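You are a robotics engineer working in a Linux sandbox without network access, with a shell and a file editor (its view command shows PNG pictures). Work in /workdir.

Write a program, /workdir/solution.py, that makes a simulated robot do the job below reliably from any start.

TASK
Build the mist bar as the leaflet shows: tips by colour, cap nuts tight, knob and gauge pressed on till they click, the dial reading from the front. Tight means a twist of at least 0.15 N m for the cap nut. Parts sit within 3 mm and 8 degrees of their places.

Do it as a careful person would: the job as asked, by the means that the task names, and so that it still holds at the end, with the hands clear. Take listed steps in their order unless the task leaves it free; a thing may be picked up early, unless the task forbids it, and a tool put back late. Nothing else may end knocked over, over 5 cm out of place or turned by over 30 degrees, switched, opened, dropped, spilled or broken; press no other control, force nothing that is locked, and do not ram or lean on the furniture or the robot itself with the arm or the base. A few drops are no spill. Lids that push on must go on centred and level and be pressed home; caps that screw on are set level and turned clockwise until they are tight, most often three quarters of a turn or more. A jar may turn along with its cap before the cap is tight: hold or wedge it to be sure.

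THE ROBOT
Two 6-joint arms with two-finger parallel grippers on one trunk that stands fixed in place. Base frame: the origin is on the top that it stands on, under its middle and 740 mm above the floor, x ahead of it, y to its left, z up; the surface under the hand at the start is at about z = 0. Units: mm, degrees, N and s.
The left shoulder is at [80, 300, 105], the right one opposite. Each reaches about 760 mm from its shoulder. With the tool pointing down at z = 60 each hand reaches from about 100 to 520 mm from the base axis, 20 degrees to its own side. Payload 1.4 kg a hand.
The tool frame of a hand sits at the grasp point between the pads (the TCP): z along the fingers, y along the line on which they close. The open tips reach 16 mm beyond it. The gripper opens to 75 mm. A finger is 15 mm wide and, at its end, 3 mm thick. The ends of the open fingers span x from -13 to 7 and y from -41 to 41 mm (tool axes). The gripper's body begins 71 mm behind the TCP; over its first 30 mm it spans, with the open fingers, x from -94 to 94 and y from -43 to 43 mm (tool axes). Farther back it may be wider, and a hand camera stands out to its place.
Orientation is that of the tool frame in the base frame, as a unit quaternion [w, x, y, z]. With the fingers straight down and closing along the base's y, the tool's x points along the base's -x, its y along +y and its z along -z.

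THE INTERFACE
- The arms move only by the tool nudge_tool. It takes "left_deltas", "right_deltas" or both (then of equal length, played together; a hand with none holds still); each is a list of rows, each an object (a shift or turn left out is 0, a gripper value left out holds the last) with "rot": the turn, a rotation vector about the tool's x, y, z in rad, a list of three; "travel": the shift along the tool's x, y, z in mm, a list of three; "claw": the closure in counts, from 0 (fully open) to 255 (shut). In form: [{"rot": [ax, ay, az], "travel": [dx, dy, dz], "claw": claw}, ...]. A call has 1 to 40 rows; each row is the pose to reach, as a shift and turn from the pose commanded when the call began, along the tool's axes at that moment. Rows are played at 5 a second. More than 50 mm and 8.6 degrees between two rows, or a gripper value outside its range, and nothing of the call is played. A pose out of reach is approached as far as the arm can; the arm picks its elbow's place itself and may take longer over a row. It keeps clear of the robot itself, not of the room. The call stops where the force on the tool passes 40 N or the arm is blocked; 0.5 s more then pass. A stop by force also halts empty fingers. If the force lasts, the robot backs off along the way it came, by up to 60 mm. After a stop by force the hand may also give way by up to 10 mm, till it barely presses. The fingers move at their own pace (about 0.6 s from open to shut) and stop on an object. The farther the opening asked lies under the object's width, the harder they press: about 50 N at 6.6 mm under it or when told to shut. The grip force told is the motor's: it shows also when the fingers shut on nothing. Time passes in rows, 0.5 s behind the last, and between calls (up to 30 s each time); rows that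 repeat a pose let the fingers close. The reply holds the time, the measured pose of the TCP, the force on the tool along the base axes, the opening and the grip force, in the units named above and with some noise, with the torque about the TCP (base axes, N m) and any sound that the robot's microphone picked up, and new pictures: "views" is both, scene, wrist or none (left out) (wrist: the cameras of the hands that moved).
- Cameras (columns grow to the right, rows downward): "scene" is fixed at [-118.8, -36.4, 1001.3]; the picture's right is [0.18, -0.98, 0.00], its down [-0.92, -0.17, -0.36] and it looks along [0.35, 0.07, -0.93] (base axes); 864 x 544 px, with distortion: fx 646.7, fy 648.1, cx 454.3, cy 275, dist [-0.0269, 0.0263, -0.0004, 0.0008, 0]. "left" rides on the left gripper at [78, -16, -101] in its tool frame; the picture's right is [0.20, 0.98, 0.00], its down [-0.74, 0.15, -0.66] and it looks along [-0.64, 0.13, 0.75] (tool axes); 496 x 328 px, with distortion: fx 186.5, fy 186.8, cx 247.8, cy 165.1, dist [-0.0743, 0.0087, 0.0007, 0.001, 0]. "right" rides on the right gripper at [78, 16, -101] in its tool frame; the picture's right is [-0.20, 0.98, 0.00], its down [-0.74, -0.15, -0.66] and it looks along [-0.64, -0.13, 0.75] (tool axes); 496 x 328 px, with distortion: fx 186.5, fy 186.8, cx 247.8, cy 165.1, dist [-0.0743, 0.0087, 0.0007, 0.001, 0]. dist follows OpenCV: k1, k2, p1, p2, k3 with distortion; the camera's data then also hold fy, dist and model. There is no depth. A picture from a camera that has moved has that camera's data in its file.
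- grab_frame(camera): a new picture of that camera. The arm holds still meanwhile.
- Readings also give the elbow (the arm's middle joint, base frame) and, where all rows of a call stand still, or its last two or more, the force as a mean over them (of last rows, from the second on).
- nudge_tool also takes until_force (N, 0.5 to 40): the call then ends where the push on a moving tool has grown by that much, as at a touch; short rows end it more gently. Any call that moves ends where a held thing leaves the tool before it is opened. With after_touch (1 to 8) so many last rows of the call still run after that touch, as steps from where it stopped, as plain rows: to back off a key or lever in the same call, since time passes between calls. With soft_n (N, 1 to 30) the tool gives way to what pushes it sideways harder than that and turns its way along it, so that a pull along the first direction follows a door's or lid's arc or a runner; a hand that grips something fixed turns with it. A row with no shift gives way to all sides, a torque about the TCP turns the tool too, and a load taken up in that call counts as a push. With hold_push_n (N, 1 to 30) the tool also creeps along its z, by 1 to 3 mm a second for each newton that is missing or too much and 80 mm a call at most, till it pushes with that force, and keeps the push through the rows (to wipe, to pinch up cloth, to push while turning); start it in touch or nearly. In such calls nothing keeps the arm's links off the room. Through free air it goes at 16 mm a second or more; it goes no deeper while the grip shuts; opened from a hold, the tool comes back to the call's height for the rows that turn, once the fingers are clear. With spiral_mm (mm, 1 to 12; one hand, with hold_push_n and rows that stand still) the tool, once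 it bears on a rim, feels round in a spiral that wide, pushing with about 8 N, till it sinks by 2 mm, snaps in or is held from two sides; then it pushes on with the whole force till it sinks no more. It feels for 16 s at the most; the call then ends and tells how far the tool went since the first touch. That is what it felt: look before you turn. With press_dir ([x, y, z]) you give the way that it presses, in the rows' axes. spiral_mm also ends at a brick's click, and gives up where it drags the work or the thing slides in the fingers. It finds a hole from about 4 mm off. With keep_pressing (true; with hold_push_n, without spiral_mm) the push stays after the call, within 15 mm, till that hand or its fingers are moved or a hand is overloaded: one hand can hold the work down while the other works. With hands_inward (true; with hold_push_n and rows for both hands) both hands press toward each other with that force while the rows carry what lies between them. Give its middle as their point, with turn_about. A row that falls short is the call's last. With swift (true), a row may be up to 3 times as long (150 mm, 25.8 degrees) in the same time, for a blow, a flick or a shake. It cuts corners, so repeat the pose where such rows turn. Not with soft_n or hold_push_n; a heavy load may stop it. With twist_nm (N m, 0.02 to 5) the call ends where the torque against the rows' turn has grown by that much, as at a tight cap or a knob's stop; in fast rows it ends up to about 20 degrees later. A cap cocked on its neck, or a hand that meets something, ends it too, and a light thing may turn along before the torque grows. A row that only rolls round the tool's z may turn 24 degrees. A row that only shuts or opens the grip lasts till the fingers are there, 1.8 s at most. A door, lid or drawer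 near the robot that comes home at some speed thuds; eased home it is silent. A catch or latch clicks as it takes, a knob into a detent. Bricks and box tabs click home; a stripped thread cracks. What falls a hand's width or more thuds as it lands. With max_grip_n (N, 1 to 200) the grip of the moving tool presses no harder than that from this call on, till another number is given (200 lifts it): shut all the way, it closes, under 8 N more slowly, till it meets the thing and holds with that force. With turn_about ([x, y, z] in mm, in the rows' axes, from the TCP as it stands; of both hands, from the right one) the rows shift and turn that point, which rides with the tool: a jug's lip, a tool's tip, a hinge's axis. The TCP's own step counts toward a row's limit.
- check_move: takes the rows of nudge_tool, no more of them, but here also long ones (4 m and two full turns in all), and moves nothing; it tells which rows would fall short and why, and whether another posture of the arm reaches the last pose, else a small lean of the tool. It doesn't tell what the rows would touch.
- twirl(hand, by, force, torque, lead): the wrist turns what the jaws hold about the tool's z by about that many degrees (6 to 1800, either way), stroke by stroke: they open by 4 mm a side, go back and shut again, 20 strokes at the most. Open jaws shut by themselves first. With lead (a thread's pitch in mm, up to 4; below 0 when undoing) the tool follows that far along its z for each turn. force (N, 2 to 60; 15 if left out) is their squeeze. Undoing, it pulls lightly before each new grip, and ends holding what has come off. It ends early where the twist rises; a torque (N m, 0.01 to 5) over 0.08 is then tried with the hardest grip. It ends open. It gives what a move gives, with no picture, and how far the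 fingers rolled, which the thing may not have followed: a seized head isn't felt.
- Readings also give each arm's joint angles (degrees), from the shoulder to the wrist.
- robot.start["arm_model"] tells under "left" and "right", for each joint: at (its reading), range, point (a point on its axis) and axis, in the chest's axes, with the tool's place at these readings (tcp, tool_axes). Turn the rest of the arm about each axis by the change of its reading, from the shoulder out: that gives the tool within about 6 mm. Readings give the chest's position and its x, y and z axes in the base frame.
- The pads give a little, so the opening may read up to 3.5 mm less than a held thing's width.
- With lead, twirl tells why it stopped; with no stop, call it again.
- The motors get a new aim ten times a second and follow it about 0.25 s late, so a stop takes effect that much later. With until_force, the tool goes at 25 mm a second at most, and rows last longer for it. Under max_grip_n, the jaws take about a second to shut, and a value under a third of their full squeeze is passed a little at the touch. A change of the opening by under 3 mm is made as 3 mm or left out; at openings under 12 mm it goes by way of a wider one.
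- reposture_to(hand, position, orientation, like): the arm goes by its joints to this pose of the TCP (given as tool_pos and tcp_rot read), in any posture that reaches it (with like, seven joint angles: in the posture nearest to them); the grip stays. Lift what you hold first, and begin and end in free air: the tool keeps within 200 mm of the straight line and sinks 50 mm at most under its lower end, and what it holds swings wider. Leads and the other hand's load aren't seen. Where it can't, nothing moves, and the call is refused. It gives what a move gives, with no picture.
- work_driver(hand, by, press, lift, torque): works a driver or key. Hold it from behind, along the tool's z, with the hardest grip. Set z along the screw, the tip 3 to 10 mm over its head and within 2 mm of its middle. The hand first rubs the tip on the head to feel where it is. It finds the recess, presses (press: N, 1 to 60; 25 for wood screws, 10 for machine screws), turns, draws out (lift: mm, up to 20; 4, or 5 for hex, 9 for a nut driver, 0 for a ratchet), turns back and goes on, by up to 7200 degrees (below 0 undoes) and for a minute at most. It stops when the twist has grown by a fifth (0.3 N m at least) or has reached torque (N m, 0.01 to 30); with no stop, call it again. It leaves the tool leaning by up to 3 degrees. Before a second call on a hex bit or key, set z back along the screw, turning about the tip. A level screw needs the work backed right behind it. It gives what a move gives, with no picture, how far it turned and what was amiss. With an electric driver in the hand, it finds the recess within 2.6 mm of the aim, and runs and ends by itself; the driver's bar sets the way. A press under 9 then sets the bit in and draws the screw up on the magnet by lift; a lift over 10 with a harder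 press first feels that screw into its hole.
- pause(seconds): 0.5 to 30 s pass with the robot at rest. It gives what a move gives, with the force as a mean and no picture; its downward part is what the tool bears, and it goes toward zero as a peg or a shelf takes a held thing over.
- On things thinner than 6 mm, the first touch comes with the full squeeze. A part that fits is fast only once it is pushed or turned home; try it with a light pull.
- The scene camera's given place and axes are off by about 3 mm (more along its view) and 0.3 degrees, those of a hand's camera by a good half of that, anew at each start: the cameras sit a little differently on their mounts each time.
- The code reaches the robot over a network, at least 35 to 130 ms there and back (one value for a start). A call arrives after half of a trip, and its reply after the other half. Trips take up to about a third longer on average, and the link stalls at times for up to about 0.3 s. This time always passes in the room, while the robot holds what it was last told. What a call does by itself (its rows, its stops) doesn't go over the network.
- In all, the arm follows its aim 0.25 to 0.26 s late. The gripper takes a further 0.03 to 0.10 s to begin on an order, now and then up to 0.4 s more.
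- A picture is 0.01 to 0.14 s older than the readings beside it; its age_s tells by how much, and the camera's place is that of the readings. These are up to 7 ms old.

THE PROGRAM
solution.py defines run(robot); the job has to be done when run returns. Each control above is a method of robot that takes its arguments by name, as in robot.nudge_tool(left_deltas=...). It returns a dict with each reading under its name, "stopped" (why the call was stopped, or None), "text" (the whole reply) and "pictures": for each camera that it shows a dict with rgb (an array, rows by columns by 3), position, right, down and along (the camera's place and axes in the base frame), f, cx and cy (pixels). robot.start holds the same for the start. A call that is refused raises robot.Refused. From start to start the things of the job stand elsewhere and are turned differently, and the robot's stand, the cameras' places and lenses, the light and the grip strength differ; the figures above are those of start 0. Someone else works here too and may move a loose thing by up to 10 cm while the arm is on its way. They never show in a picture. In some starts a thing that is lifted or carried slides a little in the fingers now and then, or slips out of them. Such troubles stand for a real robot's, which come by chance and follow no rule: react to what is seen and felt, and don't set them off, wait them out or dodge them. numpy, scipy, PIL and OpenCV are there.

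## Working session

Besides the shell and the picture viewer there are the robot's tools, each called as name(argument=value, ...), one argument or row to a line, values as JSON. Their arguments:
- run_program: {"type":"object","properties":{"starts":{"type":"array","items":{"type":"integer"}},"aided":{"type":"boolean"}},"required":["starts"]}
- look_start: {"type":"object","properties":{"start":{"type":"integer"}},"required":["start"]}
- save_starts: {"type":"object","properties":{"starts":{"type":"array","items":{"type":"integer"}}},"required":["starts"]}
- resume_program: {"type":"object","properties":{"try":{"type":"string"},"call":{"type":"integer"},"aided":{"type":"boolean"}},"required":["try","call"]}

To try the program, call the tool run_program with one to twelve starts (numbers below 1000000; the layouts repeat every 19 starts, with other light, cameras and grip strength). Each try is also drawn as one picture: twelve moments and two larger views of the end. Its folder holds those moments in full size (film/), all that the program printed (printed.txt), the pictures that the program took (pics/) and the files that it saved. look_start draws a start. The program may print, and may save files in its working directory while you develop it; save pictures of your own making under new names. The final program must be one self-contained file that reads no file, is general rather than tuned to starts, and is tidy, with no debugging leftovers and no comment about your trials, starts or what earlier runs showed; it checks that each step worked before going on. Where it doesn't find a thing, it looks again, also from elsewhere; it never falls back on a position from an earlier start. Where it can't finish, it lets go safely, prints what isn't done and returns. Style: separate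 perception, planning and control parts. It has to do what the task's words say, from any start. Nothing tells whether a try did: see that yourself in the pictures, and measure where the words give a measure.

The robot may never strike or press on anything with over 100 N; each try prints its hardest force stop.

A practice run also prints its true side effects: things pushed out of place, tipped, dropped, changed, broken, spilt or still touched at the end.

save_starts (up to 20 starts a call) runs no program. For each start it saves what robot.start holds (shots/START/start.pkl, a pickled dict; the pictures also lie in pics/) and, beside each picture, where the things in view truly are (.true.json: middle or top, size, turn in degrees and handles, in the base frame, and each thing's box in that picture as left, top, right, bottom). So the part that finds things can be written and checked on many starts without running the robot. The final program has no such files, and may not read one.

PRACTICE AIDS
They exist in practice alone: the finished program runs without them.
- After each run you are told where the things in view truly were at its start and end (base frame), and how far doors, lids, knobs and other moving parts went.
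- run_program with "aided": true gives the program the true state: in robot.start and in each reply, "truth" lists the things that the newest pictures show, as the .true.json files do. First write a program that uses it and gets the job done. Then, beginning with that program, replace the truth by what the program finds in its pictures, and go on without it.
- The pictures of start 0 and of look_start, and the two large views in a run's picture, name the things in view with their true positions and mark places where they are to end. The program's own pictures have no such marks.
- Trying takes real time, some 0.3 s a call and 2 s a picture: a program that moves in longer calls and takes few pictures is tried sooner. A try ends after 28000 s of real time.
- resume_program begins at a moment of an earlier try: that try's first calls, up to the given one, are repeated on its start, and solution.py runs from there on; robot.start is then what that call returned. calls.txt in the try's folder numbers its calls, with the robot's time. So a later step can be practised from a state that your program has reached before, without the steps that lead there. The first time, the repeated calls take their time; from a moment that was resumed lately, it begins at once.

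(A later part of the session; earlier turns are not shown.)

run_program(
  starts=[0,1,2,3,4,5,6,7,8,9],
  aided=true,
)

```text
start 0: the program ran to its end; ended at 79 s after 28 calls; force stops 0; side effects: none; picture: runs/009_start0/film.png
truly, at the start (base frame, mm): green strainer middle [447.0, 53.0, 18.0], turned 67.0 degrees; black seal middle [138.0, 180.0, 14.0], turned -104.0 degrees; red spray tip middle [247.0, -274.0, 13.0], turned -104.0 degrees; green strainer middle [157.0, 232.0, 8.0], turned 3.0 degrees; black seal middle [124.0, 127.0, 14.0], turned -104.0 degrees; yellow spray tip middle [274.0, -187.0, 13.0], turned 83.0 degrees; green strainer middle [334.0, 148.0, 18.0], turned -13.0 degrees; black seal middle [110.0, 74.0, 14.0], turned -104.0 degrees; blue spray tip middle [260.0, -221.0, 13.0], turned -104.0 degrees; brass valve spool middle [188.0, -139.0, 19.0], turned 89.0 degrees; cap nut middle [277.0, 121.0, 13.0], turned -172.0 degrees; cap nut middle [277.0, 33.0, 13.0], turned -97.0 degrees; cap nut middle [252.0, -33.0, 13.0], turned 89.0 degrees; orange valve knob middle [387.0, 363.0, 9.0], turned 127.0 degrees; pressure gauge middle [309.0, -274.0, 23.0], turned -104.0 degrees; tip board middle [291.0, -229.0, 7.0], turned -104.0 degrees
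truly, at the end (base frame, mm): green strainer middle [447.0, 53.0, 18.0], turned 67.0 degrees; black seal middle [138.0, 180.0, 14.0], turned -104.0 degrees; red spray tip middle [247.0, -274.0, 13.0], turned -104.0 degrees; green strainer middle [157.0, 232.0, 8.0], turned 3.0 degrees; black seal middle [124.0, 127.0, 14.0], turned -104.0 degrees; yellow spray tip middle [274.0, -187.0, 13.0], turned 83.0 degrees; green strainer middle [334.0, 148.0, 18.0], turned -13.0 degrees; black seal middle [110.0, 74.0, 14.0], turned -104.0 degrees; blue spray tip middle [260.0, -221.0, 13.0], turned -104.0 degrees; brass valve spool middle [188.0, -139.0, 19.0], turned 89.0 degrees; cap nut middle [277.0, 121.0, 13.0], turned -172.0 degrees; cap nut middle [277.0, 33.0, 13.0], turned -97.0 degrees; cap nut middle [252.0, -33.0, 13.0], turned 89.0 degrees; orange valve knob middle [387.0, 363.0, 9.0], turned 127.0 degrees; pressure gauge middle [309.0, -274.0, 23.0], turned -104.0 degrees; tip board middle [291.0, -229.0, 7.0], turned -104.0 degrees

start 1: the program ran to its end; ended at 79 s after 28 calls; force stops 0; side effects: none; picture: runs/009_start1/film.png
truly, at the start (base frame, mm): green strainer middle [434.0, 304.0, 18.0], turned -176.0 degrees; black seal middle [232.0, 195.0, 14.0], turned -90.0 degrees; red spray tip middle [319.0, -376.0, 13.0], turned -111.0 degrees; green strainer middle [109.0, 73.0, 18.0], turned -130.0 degrees; black seal middle [232.0, 140.0, 14.0], turned -90.0 degrees; yellow spray tip middle [138.0, -48.0, 9.0], turned 26.0 degrees; green strainer middle [429.0, 164.0, 18.0], turned 99.0 degrees; black seal middle [232.0, 85.0, 14.0], turned -90.0 degrees; blue spray tip middle [338.0, -324.0, 13.0], turned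 -111.0 degrees; brass valve spool middle [407.0, 92.0, 19.0], turned 137.0 degrees; cap nut middle [218.0, -3.0, 13.0], turned -151.0 degrees; cap nut middle [195.0, -59.0, 13.0], turned -86.0 degrees; orange valve knob middle [367.0, 204.0, 9.0], turned 110.0 degrees; pressure gauge middle [380.0, -383.0, 23.0], turned -111.0 degrees; tip board middle [368.0, -335.0, 7.0], turned -111.0 degrees; strainer board middle [258.0, 140.0, 9.0], turned -90.0 degrees
truly, at the end (base frame, mm): green strainer middle [434.0, 304.0, 18.0], turned -176.0 degrees; black seal middle [232.0, 195.0, 14.0], turned -90.0 degrees; red spray tip middle [319.0, -376.0, 13.0], turned -111.0 degrees; green strainer middle [109.0, 73.0, 18.0], turned -130.0 degrees; black seal middle [232.0, 140.0, 14.0], turned -90.0 degrees; yellow spray tip middle [138.0, -48.0, 9.0], turned 26.0 degrees; black seal middle [232.0, 85.0, 14.0], turned -90.0 degrees; blue spray tip middle [338.0, -324.0, 13.0], turned -111.0 degrees; cap nut middle [218.0, -3.0, 13.0], turned -151.0 degrees; cap nut middle [301.0, -69.0, 13.0], turned -87.0 degrees; cap nut middle [195.0, -59.0, 13.0], turned -86.0 degrees; orange valve knob middle [367.0, 204.0, 9.0], turned 110.0 degrees; pressure gauge middle [380.0, -383.0, 23.0], turned -111.0 degrees; tip board middle [368.0, -335.0, 7.0], turned -111.0 degrees; strainer board middle [258.0, 140.0, 9.0], turned -90.0 degrees

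start 2: the program ran to its end; ended at 79 s after 28 calls; force stops 0; side effects: none; picture: runs/009_start2/film.png
truly, at the start (base frame, mm): green strainer middle [224.0, 445.0, 18.0], turned 172.0 degrees; black seal middle [171.0, 293.0, 14.0], turned -86.0 degrees; red spray tip middle [201.0, -269.0, 13.0], turned -65.0 degrees; green strainer middle [281.0, 72.0, 18.0], turned 92.0 degrees; black seal middle [175.0, 238.0, 14.0], turned -86.0 degrees; green strainer middle [399.0, 184.0, 18.0], turned -116.0 degrees; black seal middle [179.0, 183.0, 14.0], turned -86.0 degrees; brass valve spool middle [262.0, 33.0, 19.0], turned -176.0 degrees; cap nut middle [222.0, 103.0, 13.0], turned 81.0 degrees; cap nut middle [193.0, 44.0, 13.0], turned -98.0 degrees; cap nut middle [183.0, -43.0, 13.0], turned -111.0 degrees; orange valve knob middle [402.0, 328.0, 9.0], turned 136.0 degrees; pressure gauge middle [249.0, -231.0, 23.0], turned -65.0 degrees; leaflet middle [511.0, -76.0, 133.0], turned -99.0 degrees; tip board middle [207.0, -206.0, 7.0], turned -65.0 degrees; strainer board middle [201.0, 240.0, 9.0], turned -86.0 degrees
truly, at the end (base frame, mm): green strainer middle [224.0, 445.0, 18.0], turned 172.0 degrees; black seal middle [171.0, 293.0, 14.0], turned -86.0 degrees; red spray tip middle [201.0, -269.0, 13.0], turned -65.0 degrees; green strainer middle [281.0, 72.0, 18.0], turned 92.0 degrees; black seal middle [175.0, 238.0, 14.0], turned -86.0 degrees; yellow spray tip middle [155.0, -169.0, 13.0], turned -65.0 degrees; green strainer middle [399.0, 184.0, 18.0], turned -116.0 degrees; black seal middle [179.0, 183.0, 14.0], turned -86.0 degrees; brass valve spool middle [262.0, 33.0, 19.0], turned -176.0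 degrees; cap nut middle [222.0, 103.0, 13.0], turned 81.0 degrees; cap nut middle [193.0, 44.0, 13.0], turned -98.0 degrees; cap nut middle [183.0, -43.0, 13.0], turned -111.0 degrees; orange valve knob middle [402.0, 328.0, 9.0], turned 136.0 degrees; pressure gauge middle [249.0, -231.0, 23.0], turned -65.0 degrees; strainer board middle [201.0, 240.0, 9.0], turned -86.0 degrees; tip board middle [207.0, -206.0, 7.0], turned -65.0 degrees

start 3: the program ran to its end; ended at 79 s after 28 calls; force stops 0; side effects: none; picture: runs/009_start3/film.png
truly, at the start (base frame, mm): green strainer middle [140.0, 105.0, 18.0], turned 82.0 degrees; black seal middle [240.0, 125.0, 14.0], turned -101.0 degrees; red spray tip middle [282.0, -473.0, 13.0], turned -96.0 degrees; green strainer middle [129.0, -39.0, 18.0], turned 82.0 degrees; black seal middle [230.0, 71.0, 14.0], turned -101.0 degrees; yellow spray tip middle [294.0, -364.0, 13.0], turned -96.0 degrees; green strainer middle [133.0, 147.0, 18.0], turned 0.0 degrees; black seal middle [219.0, 17.0, 14.0], turned -101.0 degrees; blue spray tip middle [288.0, -418.0, 13.0], turned -96.0 degrees; cap nut middle [261.0, -152.0, 13.0], turned -139.0 degrees; cap nut middle [312.0, -243.0, 13.0], turned -90.0 degrees; orange valve knob middle [397.0, 112.0, 9.0], turned 27.0 degrees; pressure gauge middle [343.0, -465.0, 23.0], turned -96.0 degrees; leaflet middle [534.0, -223.0, 133.0], turned -96.0 degrees; tip board middle [320.0, -422.0, 7.0], turned -96.0 degrees; strainer board middle [255.0, 66.0, 9.0], turned -101.0 degrees
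truly, at the end (base frame, mm): green strainer middle [140.0, 105.0, 18.0], turned 82.0 degrees; black seal middle [240.0, 125.0, 14.0], turned -101.0 degrees; red spray tip middle [282.0, -473.0, 13.0], turned -96.0 degrees; green strainer middle [129.0, -39.0, 18.0], turned 82.0 degrees; black seal middle [230.0, 71.0, 14.0], turned -101.0 degrees; yellow spray tip middle [294.0, -364.0, 13.0], turned -96.0 degrees; green strainer middle [133.0, 147.0, 18.0], turned 0.0 degrees; black seal middle [219.0, 17.0, 14.0], turned -101.0 degrees; blue spray tip middle [288.0, -418.0, 13.0], turned -96.0 degrees; brass valve spool middle [174.0, -210.0, 19.0], turned 177.0 degrees; cap nut middle [241.0, -65.0, 13.0], turned 37.0 degrees; cap nut middle [261.0, -152.0, 13.0], turned -139.0 degrees; cap nut middle [312.0, -243.0, 13.0], turned -90.0 degrees; orange valve knob middle [397.0, 112.0, 9.0], turned 27.0 degrees; pressure gauge middle [343.0, -465.0, 23.0], turned -96.0 degrees; tip board middle [320.0, -422.0, 7.0], turned -96.0 degrees

start 4: the program ran to its end; ended at 78 s after 28 calls; force stops 0; side effects: none; picture: runs/009_start4/film.png
truly, at the start (base frame, mm): green strainer middle [166.0, -16.0, 18.0], turned 154.0 degrees; red spray tip middle [285.0, -338.0, 13.0], turned -60.0 degrees; yellow spray tip middle [232.0, -261.0, 13.0], turned -101.0 degrees; green strainer middle [101.0, 19.0, 18.0], turned 72.0 degrees; black seal middle [232.0, 85.0, 14.0], turned -90.0 degrees; blue spray tip middle [257.0, -290.0, 13.0], turned -60.0 degrees; brass valve spool middle [176.0, -226.0, 7.0], turned -91.0 degrees; cap nut middle [257.0, -1.0, 13.0], turned -85.0 degrees; cap nut middle [271.0, -58.0, 13.0], turned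 -109.0 degrees; cap nut middle [213.0, -58.0, 13.0], turned -73.0 degrees; orange valve knob middle [282.0, 307.0, 9.0], turned 5.0 degrees; pressure gauge middle [329.0, -294.0, 23.0], turned -60.0 degrees; tip board middle [284.0, -274.0, 7.0], turned -60.0 degrees; strainer board middle [258.0, 140.0, 9.0], turned -90.0 degrees; leaflet middle [600.0, -57.0, 133.0], turned -91.0 degrees
truly, at the end (base frame, mm): green strainer middle [166.0, -16.0, 18.0], turned 154.0 degrees; black seal middle [232.0, 195.0, 14.0], turned -90.0 degrees; red spray tip middle [285.0, -338.0, 13.0], turned -60.0 degrees; green strainer middle [171.0, 225.0, 18.0], turned -173.0 degrees; black seal middle [232.0, 140.0, 14.0], turned -90.0 degrees; yellow spray tip middle [232.0, -261.0, 13.0], turned -101.0 degrees; green strainer middle [101.0, 19.0, 18.0], turned 72.0 degrees; black seal middle [232.0, 85.0, 14.0], turned -90.0 degrees; blue spray tip middle [257.0, -290.0, 13.0], turned -60.0 degrees; brass valve spool middle [176.0, -226.0, 7.0], turned -91.0 degrees; cap nut middle [257.0, -1.0, 13.0], turned -85.0 degrees; cap nut middle [271.0, -58.0, 13.0], turned -109.0 degrees; cap nut middle [213.0, -58.0, 13.0], turned -73.0 degrees; orange valve knob middle [282.0, 307.0, 9.0], turned 5.0 degrees; pressure gauge middle [329.0, -294.0, 23.0], turned -60.0 degrees; tip board middle [284.0, -274.0, 7.0], turned -60.0 degrees

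start 5: the program ran to its end; ended at 78 s after 28 calls; force stops 0; side effects: none; picture: runs/009_start5/film.png
truly, at the start (base frame, mm): green strainer middle [104.0, 122.0, 18.0], turned -28.0 degrees; black seal middle [264.0, 201.0, 14.0], turned -97.0 degrees; red spray tip middle [191.0, -348.0, 13.0], turned -86.0 degrees; green strainer middle [384.0, 146.0, 18.0], turned -149.0 degrees; black seal middle [256.0, 147.0, 14.0], turned -97.0 degrees; yellow spray tip middle [202.0, -261.0, 13.0], turned -166.0 degrees; green strainer middle [462.0, 92.0, 18.0], turned -54.0 degrees; black seal middle [249.0, 92.0, 14.0], turned -97.0 degrees; blue spray tip middle [187.0, -293.0, 13.0], turned -86.0 degrees; brass valve spool middle [119.0, -121.0, 19.0], turned 176.0 degrees; cap nut middle [247.0, 1.0, 13.0], turned -138.0 degrees; cap nut middle [276.0, -61.0, 13.0], turned -79.0 degrees; cap nut middle [211.0, -89.0, 13.0], turned -100.0 degrees; orange valve knob middle [494.0, 164.0, 9.0], turned 89.0 degrees; pressure gauge middle [250.0, -329.0, 23.0], turned -86.0 degrees; tip board middle [219.0, -291.0, 7.0], turned -86.0 degrees
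truly, at the end (base frame, mm): green strainer middle [104.0, 122.0, 18.0], turned -28.0 degrees; black seal middle [264.0, 201.0, 14.0], turned -97.0 degrees; red spray tip middle [191.0, -348.0, 13.0], turned -86.0 degrees; green strainer middle [384.0, 146.0, 18.0], turned -149.0 degrees; black seal middle [256.0, 147.0, 14.0], turned -97.0 degrees; yellow spray tip middle [202.0, -261.0, 13.0], turned -166.0 degrees; green strainer middle [462.0, 92.0, 18.0], turned -54.0 degrees; black seal middle [249.0, 92.0, 14.0], turned -97.0 degrees; blue spray tip middle [187.0, -293.0, 13.0], turned -86.0 degrees; brass valve spool middle [119.0, -121.0, 19.0], turned 176.0 degrees; cap nut middle [247.0, 1.0, 13.0], turned -138.0 degrees; cap nut middle [276.0, -61.0, 13.0], turned -79.0 degrees; cap nut middle [211.0, -89.0, 13.0], turned -100.0 degrees; orange valve knob middle [494.0, 164.0, 9.0], turned 89.0 degrees; pressure gauge middle [250.0, -329.0, 23.0], turned -86.0 degrees; tip board middle [219.0, -291.0, 7.0], turned -86.0 degrees

start 6: the program ran to its end; ended at 79 s after 28 calls; force stops 0; side effects: none; picture: runs/009_start6/film.png
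truly, at the start (base frame, mm): green strainer middle [219.0, 121.0, 18.0], turned -95.0 degrees; black seal middle [174.0, 294.0, 14.0], turned -68.0 degrees; red spray tip middle [187.0, -241.0, 13.0], turned -101.0 degrees; green strainer middle [413.0, 38.0, 18.0], turned -81.0 degrees; yellow spray tip middle [180.0, -31.0, 9.0], turned -100.0 degrees; green strainer middle [253.0, 95.0, 18.0], turned 175.0 degrees; blue spray tip middle [197.0, -187.0, 13.0], turned -101.0 degrees; brass valve spool middle [235.0, -84.0, 7.0], turned -11.0 degrees; cap nut middle [294.0, 94.0, 13.0], turned -87.0 degrees; cap nut middle [237.0, 39.0, 13.0], turned -72.0 degrees; cap nut middle [291.0, -59.0, 13.0], turned -107.0 degrees; orange valve knob middle [360.0, 413.0, 9.0], turned -179.0 degrees; pressure gauge middle [249.0, -237.0, 23.0], turned -101.0 degrees; strainer board middle [219.0, 253.0, 9.0], turned -68.0 degrees; tip board middle [229.0, -193.0, 7.0], turned -101.0 degrees; leaflet middle [560.0, 137.0, 133.0], turned -85.0 degrees
truly, at the end (base frame, mm): green strainer middle [219.0, 121.0, 18.0], turned -95.0 degrees; black seal middle [174.0, 294.0, 14.0], turned -68.0 degrees; red spray tip middle [187.0, -241.0, 13.0], turned -101.0 degrees; green strainer middle [413.0, 38.0, 18.0], turned -81.0 degrees; black seal middle [195.0, 243.0, 14.0], turned -68.0 degrees; yellow spray tip middle [180.0, -31.0, 9.0], turned -100.0 degrees; green strainer middle [253.0, 95.0, 18.0], turned 175.0 degrees; black seal middle [216.0, 193.0, 14.0], turned -68.0 degrees; blue spray tip middle [197.0, -187.0, 13.0], turned -101.0 degrees; brass valve spool middle [235.0, -84.0, 7.0], turned -11.0 degrees; cap nut middle [294.0, 94.0, 13.0], turned -87.0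 degrees; cap nut middle [237.0, 39.0, 13.0], turned -72.0 degrees; cap nut middle [291.0, -59.0, 13.0], turned -107.0 degrees; orange valve knob middle [360.0, 413.0, 9.0], turned -179.0 degrees; pressure gauge middle [249.0, -237.0, 23.0], turned -101.0 degrees; strainer board middle [219.0, 253.0, 9.0], turned -68.0 degrees

start 7: the program ran to its end; ended at 78 s after 28 calls; force stops 0; side effects: none; picture: runs/009_start7/film.png
truly, at the start (base frame, mm): green strainer middle [107.0, 180.0, 18.0], turned -64.0 degrees; red spray tip middle [319.0, -384.0, 13.0], turned -112.0 degrees; green strainer middle [362.0, 184.0, 18.0], turned -144.0 degrees; yellow spray tip middle [211.0, -136.0, 9.0], turned 85.0 degrees; green strainer middle [82.0, 113.0, 18.0], turned -75.0 degrees; blue spray tip middle [355.0, -333.0, 13.0], turned -68.0 degrees; brass valve spool middle [221.0, -239.0, 19.0], turned -146.0 degrees; cap nut middle [295.0, -1.0, 13.0], turned -99.0 degrees; cap nut middle [270.0, -59.0, 13.0], turned 16.0 degrees; cap nut middle [296.0, -198.0, 13.0], turned -112.0 degrees; orange valve knob middle [427.0, 153.0, 9.0], turned 162.0 degrees; pressure gauge middle [381.0, -393.0, 23.0], turned -112.0 degrees; tip board middle [369.0, -345.0, 7.0], turned -112.0 degrees; strainer board middle [258.0, 140.0, 9.0], turned -90.0 degrees; leaflet middle [609.0, 18.0, 133.0], turned -90.0 degrees
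truly, at the end (base frame, mm): green strainer middle [107.0, 180.0, 18.0], turned -64.0 degrees; black seal middle [232.0, 195.0, 14.0], turned -90.0 degrees; red spray tip middle [319.0, -384.0, 13.0], turned -112.0 degrees; green strainer middle [362.0, 184.0, 18.0], turned -144.0 degrees; black seal middle [232.0, 140.0, 14.0], turned -90.0 degrees; yellow spray tip middle [211.0, -136.0, 9.0], turned 85.0 degrees; green strainer middle [82.0, 113.0, 18.0], turned -75.0 degrees; black seal middle [232.0, 85.0, 14.0], turned -90.0 degrees; blue spray tip middle [355.0, -333.0, 13.0], turned -68.0 degrees; brass valve spool middle [221.0, -239.0, 19.0], turned -146.0 degrees; cap nut middle [295.0, -1.0, 13.0], turned -99.0 degrees; cap nut middle [270.0, -59.0, 13.0], turned 16.0 degrees; cap nut middle [296.0, -198.0, 13.0], turned -112.0 degrees; orange valve knob middle [427.0, 153.0, 9.0], turned 162.0 degrees; pressure gauge middle [381.0, -393.0, 23.0], turned -112.0 degrees; tip board middle [369.0, -345.0, 7.0], turned -112.0 degrees

start 8: the program ran to its end; ended at 78 s after 28 calls; force stops 0; side effects: none; picture: runs/009_start8/film.png
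truly, at the start (base frame, mm): green strainer middle [469.0, 177.0, 18.0], turned -158.0 degrees; red spray tip middle [228.0, -423.0, 13.0], turned -100.0 degrees; yellow spray tip middle [234.0, -297.0, 13.0], turned 76.0 degrees; green strainer middle [366.0, 161.0, 18.0], turned 31.0 degrees; blue spray tip middle [227.0, -355.0, 13.0], turned -165.0 degrees; brass valve spool middle [273.0, -75.0, 19.0], turned 56.0 degrees; cap nut middle [180.0, -43.0, 13.0], turned -85.0 degrees; cap nut middle [232.0, -229.0, 13.0], turned 95.0 degrees; cap nut middle [224.0, -142.0, 13.0], turned -87.0 degrees; orange valve knob middle [400.0, 78.0, 9.0], turned -121.0 degrees; pressure gauge middle [290.0, -419.0, 23.0], turned -100.0 degrees; tip board middle [269.0, -374.0, 7.0], turned -100.0 degrees; leaflet middle [564.0, -186.0, 133.0], turned -88.0 degrees; strainer board middle [225.0, 98.0, 9.0], turned -95.0 degrees
truly, at the end (base frame, mm): black seal middle [205.0, 156.0, 14.0], turned -95.0 degrees; red spray tip middle [228.0, -423.0, 13.0], turned -100.0 degrees; black seal middle [199.0, 101.0, 14.0], turned -95.0 degrees; yellow spray tip middle [234.0, -297.0, 13.0], turned 76.0 degrees; green strainer middle [366.0, 161.0, 18.0], turned 31.0 degrees; black seal middle [194.0, 46.0, 14.0], turned -95.0 degrees; blue spray tip middle [227.0, -355.0, 13.0], turned -165.0 degrees; brass valve spool middle [273.0, -75.0, 19.0], turned 56.0 degrees; cap nut middle [180.0, -43.0, 13.0], turned -85.0 degrees; cap nut middle [232.0, -229.0, 13.0], turned 95.0 degrees; cap nut middle [224.0, -142.0, 13.0], turned -87.0 degrees; orange valve knob middle [400.0, 78.0, 9.0], turned -121.0 degrees; pressure gauge middle [290.0, -419.0, 23.0], turned -100.0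 degrees; tip board middle [269.0, -374.0, 7.0], turned -100.0 degrees; strainer board middle [225.0, 98.0, 9.0], turned -95.0 degrees; leaflet middle [564.0, -186.0, 133.0], turned -88.0 degrees

start 9: the program ran to its end; ended at 79 s after 28 calls; force stops 0; side effects: none; picture: runs/009_start9/film.png
truly, at the start (base frame, mm): green strainer middle [252.0, 205.0, 18.0], turned -67.0 degrees; black seal middle [216.0, 115.0, 14.0], turned -67.0 degrees; green strainer middle [396.0, 164.0, 18.0], turned -158.0 degrees; black seal middle [237.0, 64.0, 14.0], turned -67.0 degrees; yellow spray tip middle [203.0, -328.0, 13.0], turned 32.0 degrees; green strainer middle [138.0, -139.0, 18.0], turned 76.0 degrees; black seal middle [258.0, 13.0, 14.0], turned -67.0 degrees; brass valve spool middle [307.0, -159.0, 19.0], turned -63.0 degrees; cap nut middle [216.0, -81.0, 13.0], turned -82.0 degrees; cap nut middle [245.0, -133.0, 13.0], turned -98.0 degrees; cap nut middle [263.0, -217.0, 13.0], turned -68.0 degrees; orange valve knob middle [378.0, 79.0, 9.0], turned 92.0 degrees; pressure gauge middle [267.0, -432.0, 23.0], turned -84.0 degrees; leaflet middle [535.0, -208.0, 133.0], turned -95.0 degrees; tip board middle [235.0, -395.0, 7.0], turned -84.0 degrees; strainer board middle [261.0, 74.0, 9.0], turned -67.0 degrees
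truly, at the end (base frame, mm): green strainer middle [252.0, 205.0, 18.0], turned -67.0 degrees; black seal middle [216.0, 115.0, 14.0], turned -67.0 degrees; red spray tip middle [205.0, -439.0, 13.0], turned 17.0 degrees; green strainer middle [396.0, 164.0, 18.0], turned -158.0 degrees; black seal middle [237.0, 64.0, 14.0], turned -67.0 degrees; yellow spray tip middle [203.0, -328.0, 13.0], turned 32.0 degrees; green strainer middle [138.0, -139.0, 18.0], turned 76.0 degrees; black seal middle [258.0, 13.0, 14.0], turned -67.0 degrees; blue spray tip middle [204.0, -398.0, 13.0], turned -84.0 degrees; brass valve spool middle [307.0, -159.0, 19.0], turned -63.0 degrees; cap nut middle [216.0, -81.0, 13.0], turned -82.0 degrees; cap nut middle [245.0, -133.0, 13.0], turned -98.0 degrees; cap nut middle [263.0, -217.0, 13.0], turned -68.0 degrees; orange valve knob middle [378.0, 79.0, 9.0], turned 92.0 degrees; pressure gauge middle [267.0, -432.0, 23.0], turned -84.0 degrees; tip board middle [235.0, -395.0, 7.0], turned -84.0 degrees
```

```bash
cd /workdir; ls; ls runs | tail -20; wc -l src/*.py; cat build.sh
```

```text
__pycache__
build.sh
cal0.py
crop.py
dev0.py
devkit.py
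kin0.py
lab.py
lastpics.py
mist.py
mont.py
pics
runs
shots
solution.py
src
start0
t1.py
t10.py
t11.py
t12.py
t13.py
t14.py
t15.py
t16.py
t17.py
t18.py
t2.py
t3.py
t4.py
t5.py
t6.py
t7.py
t8.py
t9.py
tmp
vis0.py
003_start0
004_start0
005_start0
005_start1
005_start15
005_start5
006_start1
007_start1
007_start5
008_start1
009_start0
009_start1
009_start2
009_start3
009_start4
009_start5
009_start6
009_start7
009_start8
009_start9
  226 src/a_geometry.py
  191 src/b_models.py
  242 src/c_pictures.py
  110 src/g_control.py
  769 total
#!/bin/bash
cd /workdir && cat src/[a-z]_*.py > mist.py
```

```bash
cd /workdir; cat src/a_geometry.py src/b_models.py
```

```text
"""Builds the mist bar with a two-armed robot.

The joint readings are some degrees off, so the program first calibrates both
arms against the bar and then steers each grasp and insertion by the hand cameras.

Parts of this file: geometry, models, perception, planning, control, the job.
Lengths are in mm, angles in radians, and poses are 4 x 4 matrices.
"""
import itertools
from dataclasses import dataclass, field
from functools import cached_property, lru_cache

import cv2
import numpy as np
from scipy import ndimage
from scipy.spatial import ConvexHull
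from scipy.spatial.transform import Rotation

# =============================================================================
# Geometry
# =============================================================================

X_AXIS, Y_AXIS, Z_AXIS = np.eye(3)
rad, deg, norm = np.radians, np.degrees, np.linalg.norm


def unit(v):
    return v / np.maximum(norm(v, axis=-1, keepdims=True), 1e-12)


def wrap(angle):
    return (angle + np.pi) % (2 * np.pi) - np.pi


def turn(vector):
    """Rotation matrix of a rotation vector."""
    return cv2.Rodrigues(np.asarray(vector, float))[0]


def turn_vector(matrix):
    return Rotation.from_matrix(matrix).as_rotvec()


def turn_onto(a, b):
    """The smallest rotation that takes the unit vector a to the unit vector b."""
    axis = np.cross(a, b)
    if norm(axis) < 1e-9:
        return np.eye(3) if a @ b > 0 else turn(np.pi * unit(np.cross(a, np.roll(a, 1) + 0.1)))
    return turn(unit(axis) * angle_between(a, b))


def angle_between(a, b):
    return np.arctan2(norm(np.cross(a, b)), a @ b)


def heading_of(v):
    return np.arctan2(v[..., 1], v[..., 0])


def squared_up(rows):
    """The rotation whose axes are nearest to three rounded unit vectors."""
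    return Rotation.from_matrix(np.array(rows, float).T).as_matrix()


def pose(position=(0, 0, 0), rotation=None):
    result = np.eye(4)
    result[:3, 3] = position
    if rotation is not None:
        result[:3, :3] = rotation
    return result


def flat_pose(x, y, yaw, z=0.0):
    return pose((x, y, z), turn(yaw * Z_AXIS))


def inverse(frame):
    return pose(-frame[:3, 3] @ frame[:3, :3], frame[:3, :3].T)


def apply(frame, points):
    return np.asarray(points, float) @ frame[:3, :3].T + frame[:3, 3]


def shifted(frames, shift):
    result = np.array(frames)
    result[..., :3, 3] += shift
    return result


def raised(frames, height):
    return shifted(frames, height * Z_AXIS)


def moved(frame, step):
    """The frame shifted by step[:3] and turned about its own origin by step[3:]."""
    return pose(frame[:3, 3] + step[:3], turn(step[3:]) @ frame[:3, :3])


def step_between(start, end):
    """The step for which moved(start, step) is end."""
    return np.r_[end[:3, 3] - start[:3, 3], turn_vector(end[:3, :3] @ start[:3, :3].T)]


def flat_distance(a, b):
    return norm(np.asarray(a)[..., :2] - np.asarray(b)[..., :2], axis=-1)


def points_along(start, end, gap):
    """Points about `gap` apart between two ends, and their common direction."""
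    count = max(1, int(round(norm(end - start) / gap)))
    share = (np.arange(count)[:, None] + 0.5) / count
    return start + share * (end - start), np.tile(unit(end - start), (count, 1))


def jacobian(function, x, delta=1e-4):
    value = function(x)
    return value, np.stack([(function(x + e) - value) / delta for e in delta * np.eye(len(x))], -1)


class Turned:
    """A solid of revolution about z.

    Each row of the profile is a radius, a height and the material of the band
    that leads there from the row before.
    """

    def __init__(self, *rows):
        self.profile = np.array([row[:2] for row in rows], float)
        self.materials = [row[2] for row in rows[1:]]
        self.radius = self.profile[:, 0].max()
        self.bottom, self.top = self.profile[:, 1].min(), self.profile[:, 1].max()
        self.middle = np.array([0, 0, (self.bottom + self.top) / 2])
        self.bound = np.hypot(self.radius, (self.top - self.bottom) / 2)
        (r0, z0), (r1, z1) = self.profile[:-1].T, self.profile[1:].T
        z1 = np.where(z1 == z0, z0 + 0.01, z1)  # a flat ring counts as a very flat cone
        self.slope = (r1 - r0) / (z1 - z0)
        self.start = r0, z0
        self.span = np.minimum(z0, z1), np.maximum(z0, z1)

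    def cast(self, eye, rays):
        """Distance along each unit ray to the surface (inf for a miss), and the band hit."""
        level = self.start[0] + self.slope * (eye[2] - self.start[1])
        rise = self.slope * rays[:, 2:]
        a = (rays[:, :2] ** 2).sum(1, keepdims=True) - rise ** 2
        b = (rays[:, :2] @ eye[:2])[:, None] - level * rise
        with np.errstate(invalid="ignore", divide="ignore"):
            root = np.sqrt(b * b - a * (eye[:2] @ eye[:2] - level ** 2))
            distance = np.stack([-b - root, -b + root]) / a
            height = eye[2] + distance * rays[:, 2:]
            hit = (distance > 0) & (height >= self.span[0]) & (height <= self.span[1])
        distance = np.where(hit, distance, np.inf).min(0)
        return distance.min(1), distance.argmin(1)

    def edges(self, eye, gap):
        """Points and directions along the rims, and along the silhouette as seen from `eye`."""
        pieces = []
        for r, z in np.unique(self.profile[self.profile[:, 0] > 1], axis=0):
            angle = np.linspace(0, 2 * np.pi, max(8, int(2 * np.pi * r / gap)), endpoint=False)
            ring = np.c_[np.cos(angle), np.sin(angle), 0 * angle]
            pieces.append((r * ring + z * Z_AXIS, np.cross(Z_AXIS, ring)))
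        aside = max(norm(eye[:2]), 1e-6)
        for (r0, z0), (r1, z1) in zip(self.profile, self.profile[1:]):
            lean = (r0 + (r1 - r0) * (eye[2] - z0) / (z1 - z0)) / aside if z1 - z0 > 1.5 else 1
            if abs(lean) < 0.95:
                for angle in heading_of(eye) + np.arccos(lean) * np.array([-1, 1]):
                    out = np.array([np.cos(angle), np.sin(angle), 0])
                    pieces.append(points_along(r0 * out + z0 * Z_AXIS, r1 * out + z1 * Z_AXIS,
                                               gap * norm(eye) / aside))
        return tuple(map(np.vstack, zip(*pieces)))

    def distance(self, points):
        """Signed distance from the enclosing cylinder."""
        beside = norm(points[..., :2], axis=-1) - self.radius
        beyond = np.abs(points[..., 2] - self.middle[2]) - (self.top - self.bottom) / 2
        return np.maximum(beside, beyond)


class Convex:
    """The convex hull of some corners."""

    def __init__(self, corners):
        self.corners = np.array(corners, float)
        self.hull = ConvexHull(self.corners)
        self.planes = np.unique(self.hull.equations.round(6), axis=0)
        self.middle = self.corners.mean(0)
        self.bound = norm(self.corners - self.middle, axis=1).max()

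    def cast(self, eye, rays):
        slope = rays @ self.planes[:, :3].T
        with np.errstate(invalid="ignore", divide="ignore"):
            distance = -(self.planes[:, :3] @ eye + self.planes[:, 3]) / slope
        enter = np.where(slope < 0, distance, -np.inf).max(1)
        leave = np.where(slope >= 0, distance, np.inf).min(1)
        return np.where((enter < leave) & (enter > 0), enter, np.inf), np.zeros(len(rays), int)

    def edges(self, eye, gap):
        """Points and directions along the silhouette as seen from `eye`."""
        facing = self.hull.equations[:, :3] @ eye + self.hull.equations[:, 3] > 0
        faces, sides = np.nonzero(facing[:, None] & ~facing[self.hull.neighbors])
        pieces = [points_along(*self.corners[np.delete(self.hull.simplices[face], side)], gap)
                  for face, side in zip(faces, sides)]
        return tuple(map(np.vstack, zip(*pieces)))

    def distance(self, points):
        """Signed distance from the nearest face's plane."""
        return (points @ self.planes[:, :3].T + self.planes[:, 3]).max(-1)

    def surface(self, gap):
        """Points that cover the surface, at most about `gap` apart."""
        points = [self.corners[self.hull.vertices]]
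        for triangle in self.corners[self.hull.simplices]:
            count = int(np.ceil(norm(triangle - np.roll(triangle, 1, 0), axis=1).max() / gap))
            weights = [(i, j, count - i - j) for i in range(count + 1) for j in range(count + 1 - i)]
            points.append(np.array(weights) @ triangle / count)
        points = np.vstack(points)
        _, kept = np.unique((points / gap).round(), axis=0, return_index=True)
        return np.vstack([self.corners[self.hull.vertices], points[kept]])


def box(xs, ys, zs):
    return Convex(list(itertools.product(xs, ys, zs)))


def cylinder(radius, height):
    return Turned((0, 0), (radius, 0, None), (radius, height, None), (0, height, None))


# =============================================================================
# Models of the parts, the fixtures and the robot
# =============================================================================

@dataclass(frozen=True)
class Kind:
    """A kind of part. Its frame has z along its axis, from its foot up."""
    name: str
    count: int
    shape: Turned
    colour: str          # the material by which it is found
    grip_height: float   # where the pads take it, from its foot
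    grip_depth: float    # how far the fingertips reach beyond that place
    grip_width: float
    grip_force: float
    stands_at: tuple     # heights of the surfaces on which it may stand


def tip_kind(colour):
    shape = Turned((0, 12), (4, 12, colour), (4, 0, colour), (8.5, 0, colour), (8.5, 3, colour),
                   (6, 3, colour), (5.5, 15, colour), (3.5, 18, colour), (0, 18, colour))
    return Kind(colour + " tip", 1, shape, colour, 8, 4, 12, 20, (0, 4))


TIP_COLOURS = ("red", "yellow", "blue")
TIPS = {colour: tip_kind(colour) for colour in TIP_COLOURS}
STRAINER = Kind("strainer", 3, Turned(
    (0, 0), (5.5, 0, "steel"), (5.5, 22, "steel"), (8.5, 22, "green"), (8.5, 26, "green"),
    (3.5, 26, "green"), (3.5, 36, "green"), (0, 36, "green")), "green", 24, 4, 17, 20, (0,))
SEAL = Kind("seal", 3, Turned(
    (4, 0), (8.5, 0, "black"), (8.5, 4, "black"), (4, 4, "black"), (4, 0, "black")),
    "black", 2, 4, 17, 12, (0, 4, 12))
NUT = Kind("cap nut", 3, Turned(
    (11.5, 0), (15.8, 0, "black"), (15.8, 25, "black"), (6.5, 25, "black"), (6.5, 22, "black"),
    (11.5, 22, "black"), (11.5, 0, "black")), "black", 17, 9, 32, 30, (0,))
SPOOL = Kind("spool", 1, Turned(
    (0, 0), (5.5, 0, "brass"), (7, 3, "brass"), (7, 26, "brass"), (4, 26, "brass"), (4, 38, "brass"),
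    (0, 38, "brass")), "brass", 32, 5, 8, 30, (0,))
KNOB = Kind("knob", 1, Turned(
    (0, 0), (17, 0, "orange"), (17, 15, "orange"), (15, 18, "orange"), (0, 18, "orange")),
    "orange", 11, 7, 34, 45, (0,))
GAUGE = Kind("gauge", 1, Turned(
    (0, 0), (4, 0, "brass"), (4, 14, "brass"), (8, 14, "brass"), (8, 22, "brass"), (19.9, 22, "steel"),
    (19.9, 38, "steel"), (0, 38, "white")), "white", 30, 9, 40, 45, (4,))
KINDS = (STRAINER, SEAL, *TIPS.values(), NUT, SPOOL, KNOB, GAUGE)

# The bar's frame lies on the table under its middle, with x away from the robot.
BAR_TOP, PORT_TOP = 32.0, 44.3
VALVE_PORT, NOZZLE_PORTS, GAUGE_PORT = 0, (1, 2, 3), 4
PORT_PLACES = np.array([(7, y, PORT_TOP) for y in (125, 60, 0, -60, -125)])
PORT_SHAPES = [Turned((outer, BAR_TOP - PORT_TOP), (outer, 0, "brass"), (bore, 0, "brass"), (bore, -30, "brass"))
               for outer, bore in ((12.8, 7.5), (11, 6.5), (11, 6.5), (11, 6.5), (12.8, 4.7))]
PATCH_PLACES = np.array([(-18.5, y, BAR_TOP) for y in (60, 0, -60)])
BAR_BLOCKS = [box((-25, 25), (-160, 160), (0, BAR_TOP)), box((16, 62), (82, 102), (0, 46)),
              box((16, 62), (-102, -82), (0, 46)), box((-9, 9), (160, 193), (0, 25))]

# Boards: x along the length, with the raised strip on the side of positive y.
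BOARD_SIZE = (170, 100)
BOARD_BLOCKS = [box((-85, 85), (-50, 50), (0, 4)), box((-85, 85), (6, 50), (0, 17))]

# The leaflet leans back from its lower edge, which runs along its frame's y.
LEAFLET_WIDTH = 420
LEAFLET_BLOCK = Convex([(x, y, z) for y in (-LEAFLET_WIDTH / 2, LEAFLET_WIDTH / 2)
                        for x, z in ((0, 0), (195, 0), (150, 265), (195, 265))])

MAST, ARM_FOOT = cylinder(55, 1000), cylinder(62, 175)

# The gripper, in the tool's frame. A finger's pad lies in the plane y = 0.
FINGER_REACH = 15.5
FINGERTIP = [(6.6, 0, 14.8), (-4.8, 0, 15), (6.6, 2.7, 14.8), (-4.8, 2.7, 15),
             (6.6, 0, -12), (-27, 0, -12), (6.8, 7.3, -12), (-12, 7.3, -12)]
FINGER_SHANK = FINGERTIP[4:] + [(7, 0, -62), (-88, 0, -62), (7, 28, -62), (-88, 14, -62)]
FINGERS = {side: [Convex(np.array(corners) * (1, side, 1)) for corners in (FINGERTIP, FINGER_SHANK)]
           for side in (-1, 1)}
GRIPPER_BLOCKS = [box((-94, 12), (-60, 60), (-145, -62)), box((-150, 12), (-45, 45), (-260, -145))]
CAMERA_BLOCK = box((-23, 23), (-23, 23), (-25, 0))  # in the camera's frame


def gripper_solids(opening):
    """The gripper's solids, each with its pose in the tool's frame."""
    fingers = [(piece, pose(side * opening / 2 * Y_AXIS)) for side in FINGERS for piece in FINGERS[side]]
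    return fingers + [(block, pose()) for block in GRIPPER_BLOCKS]


class Arm:
    """The joints of one arm, and how its true pose differs from what its motors read.

    `errors` holds the offset of each joint, the TCP's remaining shift in the
    start posture, the shift and turn of the camera on its mount, and how much
    more than usual the big joints and the wrist sag under the arm's weight.
    """

    OFFSETS, SHIFT, MOUNT, SOFTNESS = slice(0, 6), slice(6, 9), slice(9, 15), slice(15, 17)
    ERROR_SPREAD = np.r_[rad([0.5, 0.4, 0.4, 3.5, 2.5, 2.0]), [2.5] * 3, [1.7] * 3, [rad(0.17)] * 3, 0.3, 0.3]
    PLAY = rad([0.09, 0.04, 0.04, 0.1, 0.1, 0.07])      # what no calibration takes out
    LINK_MASSES = np.array([0, 1.5, 1.0, 0.5, 0.4, 0.9])  # kg
    GIVE = rad([0, 0.08, 0.1, 0.53, 0.85, 0])            # per N m

    def __init__(self, model, chest, mount):
        real = [i for i, axis in enumerate(model["axis"]) if norm(axis) > 0.5]
        self.real = real
        self.home = rad(model["at"])[real]
        self.limits = rad(model["range"])[real].T
        self.points = apply(chest, model["point"])[real]
        self.axes = unit(np.array(model["axis"])[real] @ chest[:3, :3].T)
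        self.home_tool = chest @ pose(model["tcp"], squared_up(model["tool_axes"]))
        self.twists = np.zeros((6, 4, 4))
        self.twists[:, :3, :3] = np.cross(np.eye(3), self.axes[:, None])
        self.twists[:, :3, 3] = np.cross(self.points, self.axes)
        self.base = self.points[0] * (1, 1, 0)
        self.nominal_mount = mount
        self.errors = np.zeros(len(self.ERROR_SPREAD))

    def chain(self, joints):
        """The tool's pose as read, and a point and the direction of each joint's axis."""
        angle = (joints - self.home)[..., None, None]
        steps = np.eye(4) + np.sin(angle) * self.twists + (1 - np.cos(angle)) * (self.twists @ self.twists)
        frames = np.stack(list(itertools.accumulate(np.moveaxis(steps, -3, 0), np.matmul)), -3)
        points = (frames[..., :3, :3] @ self.points[..., None])[..., 0] + frames[..., :3, 3]
        return frames[..., -1, :, :] @ self.home_tool, points, (frames[..., :3, :3] @ self.axes[..., None])[..., 0]

    def read_tool(self, joints):
        return self.chain(joints)[0]

    def true_joints(self, joints, errors):
        tool, points, axes = self.chain(joints)
        hand = points[..., 5:, :] + 40 * tool[..., None, :3, 2]
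        centres = np.concatenate([(points[..., :-1, :] + points[..., 1:, :]) / 2, hand], -2)
        moments = np.cumsum((self.LINK_MASSES[:, None] * centres)[..., ::-1, :], -2)[..., ::-1, :]
        levers = moments - np.cumsum(self.LINK_MASSES[::-1])[::-1, None] * points
        torques = (np.cross(levers, -9.81e-3 * Z_AXIS) * axes).sum(-1)
        return joints + errors[self.OFFSETS] + torques * self.GIVE * (1 + np.repeat(errors[self.SOFTNESS], 3))

    def drift(self, errors):
        """The shift that leaves the TCP's reading about right in the start posture."""
        return errors[self.SHIFT] + (self.home_tool - self.read_tool(self.true_joints(self.home, errors)))[:3, 3]

    def tool(self, joints, errors=None):
        """The tool's true pose at these joint readings."""
        errors = self.errors if errors is None else errors
        return shifted(self.read_tool(self.true_joints(joints, errors)), self.drift(errors))

    def mount(self, errors=None):
        """The camera's true pose in the tool's frame."""
        return moved(self.nominal_mount, (self.errors if errors is None else errors)[self.MOUNT])

    def usable_limits(self):
        """Readings between which both the controller and the true joints allow a joint to go."""
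        offsets = self.errors[self.OFFSETS]
        return self.limits[0] - np.minimum(offsets, 0), self.limits[1] - np.maximum(offsets, 0)

    def posture_for(self, targets):
        """Rough joints for tool poses that point more or less down."""
        azimuth = heading_of(targets[..., :3, 3] - self.base)
        joints = np.broadcast_to(self.home, azimuth.shape + (6,)).copy()
        joints[..., 0] += self.axes[0, 2] * wrap(azimuth - heading_of(self.points[3] - self.base))
        facing = heading_of(np.cross(targets[..., :3, 1], Z_AXIS))
        joints[..., 5] = wrap(facing - azimuth).clip(*self.limits[:, 5])
        return joints

    def solve_read(self, targets, joints, limits, rounds=14):
        """Joints within the limits whose readings come nearest to the targets; position counts most."""
        joints = np.array(joints)
        for _ in range(rounds):
            tool, points, axes = self.chain(joints)
            miss = np.concatenate([(targets - tool)[..., :3, 3], 15 * np.cross(
                tool[..., :3, :3], targets[..., :3, :3], axis=-2).sum(-1)], -1)
            if np.abs(miss).max() < 1e-3:
                break
            moves = np.concatenate([np.cross(axes, tool[..., None, :3, 3] - points), 30 * axes], -1)
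            for _ in range(2):
                normal = moves @ np.swapaxes(moves, -1, -2) + np.eye(6)
                step = np.linalg.solve(normal, moves @ miss[..., None])[..., 0]
                pinned = ((joints <= limits[0]) & (step < 0)) | ((joints >= limits[1]) & (step > 0))
                if not pinned.any():
                    break
                moves = moves * ~pinned[..., None]
            step /= np.maximum(1, np.abs(step).max(-1, keepdims=True) / 0.4)
            joints = (joints + step).clip(*limits)
        return joints

    def solve(self, targets, joints=None):
        """Joint readings at which the tool truly comes nearest to the targets."""
        joints = self.posture_for(targets) if joints is None else joints
        targets, (low, high) = shifted(targets, -self.drift(self.errors)), self.usable_limits()
        for rounds in (14, 3):
            error = self.true_joints(joints, self.errors) - joints
            joints = self.solve_read(targets, joints + error, (low + error, high + error), rounds) - error
        return joints
```

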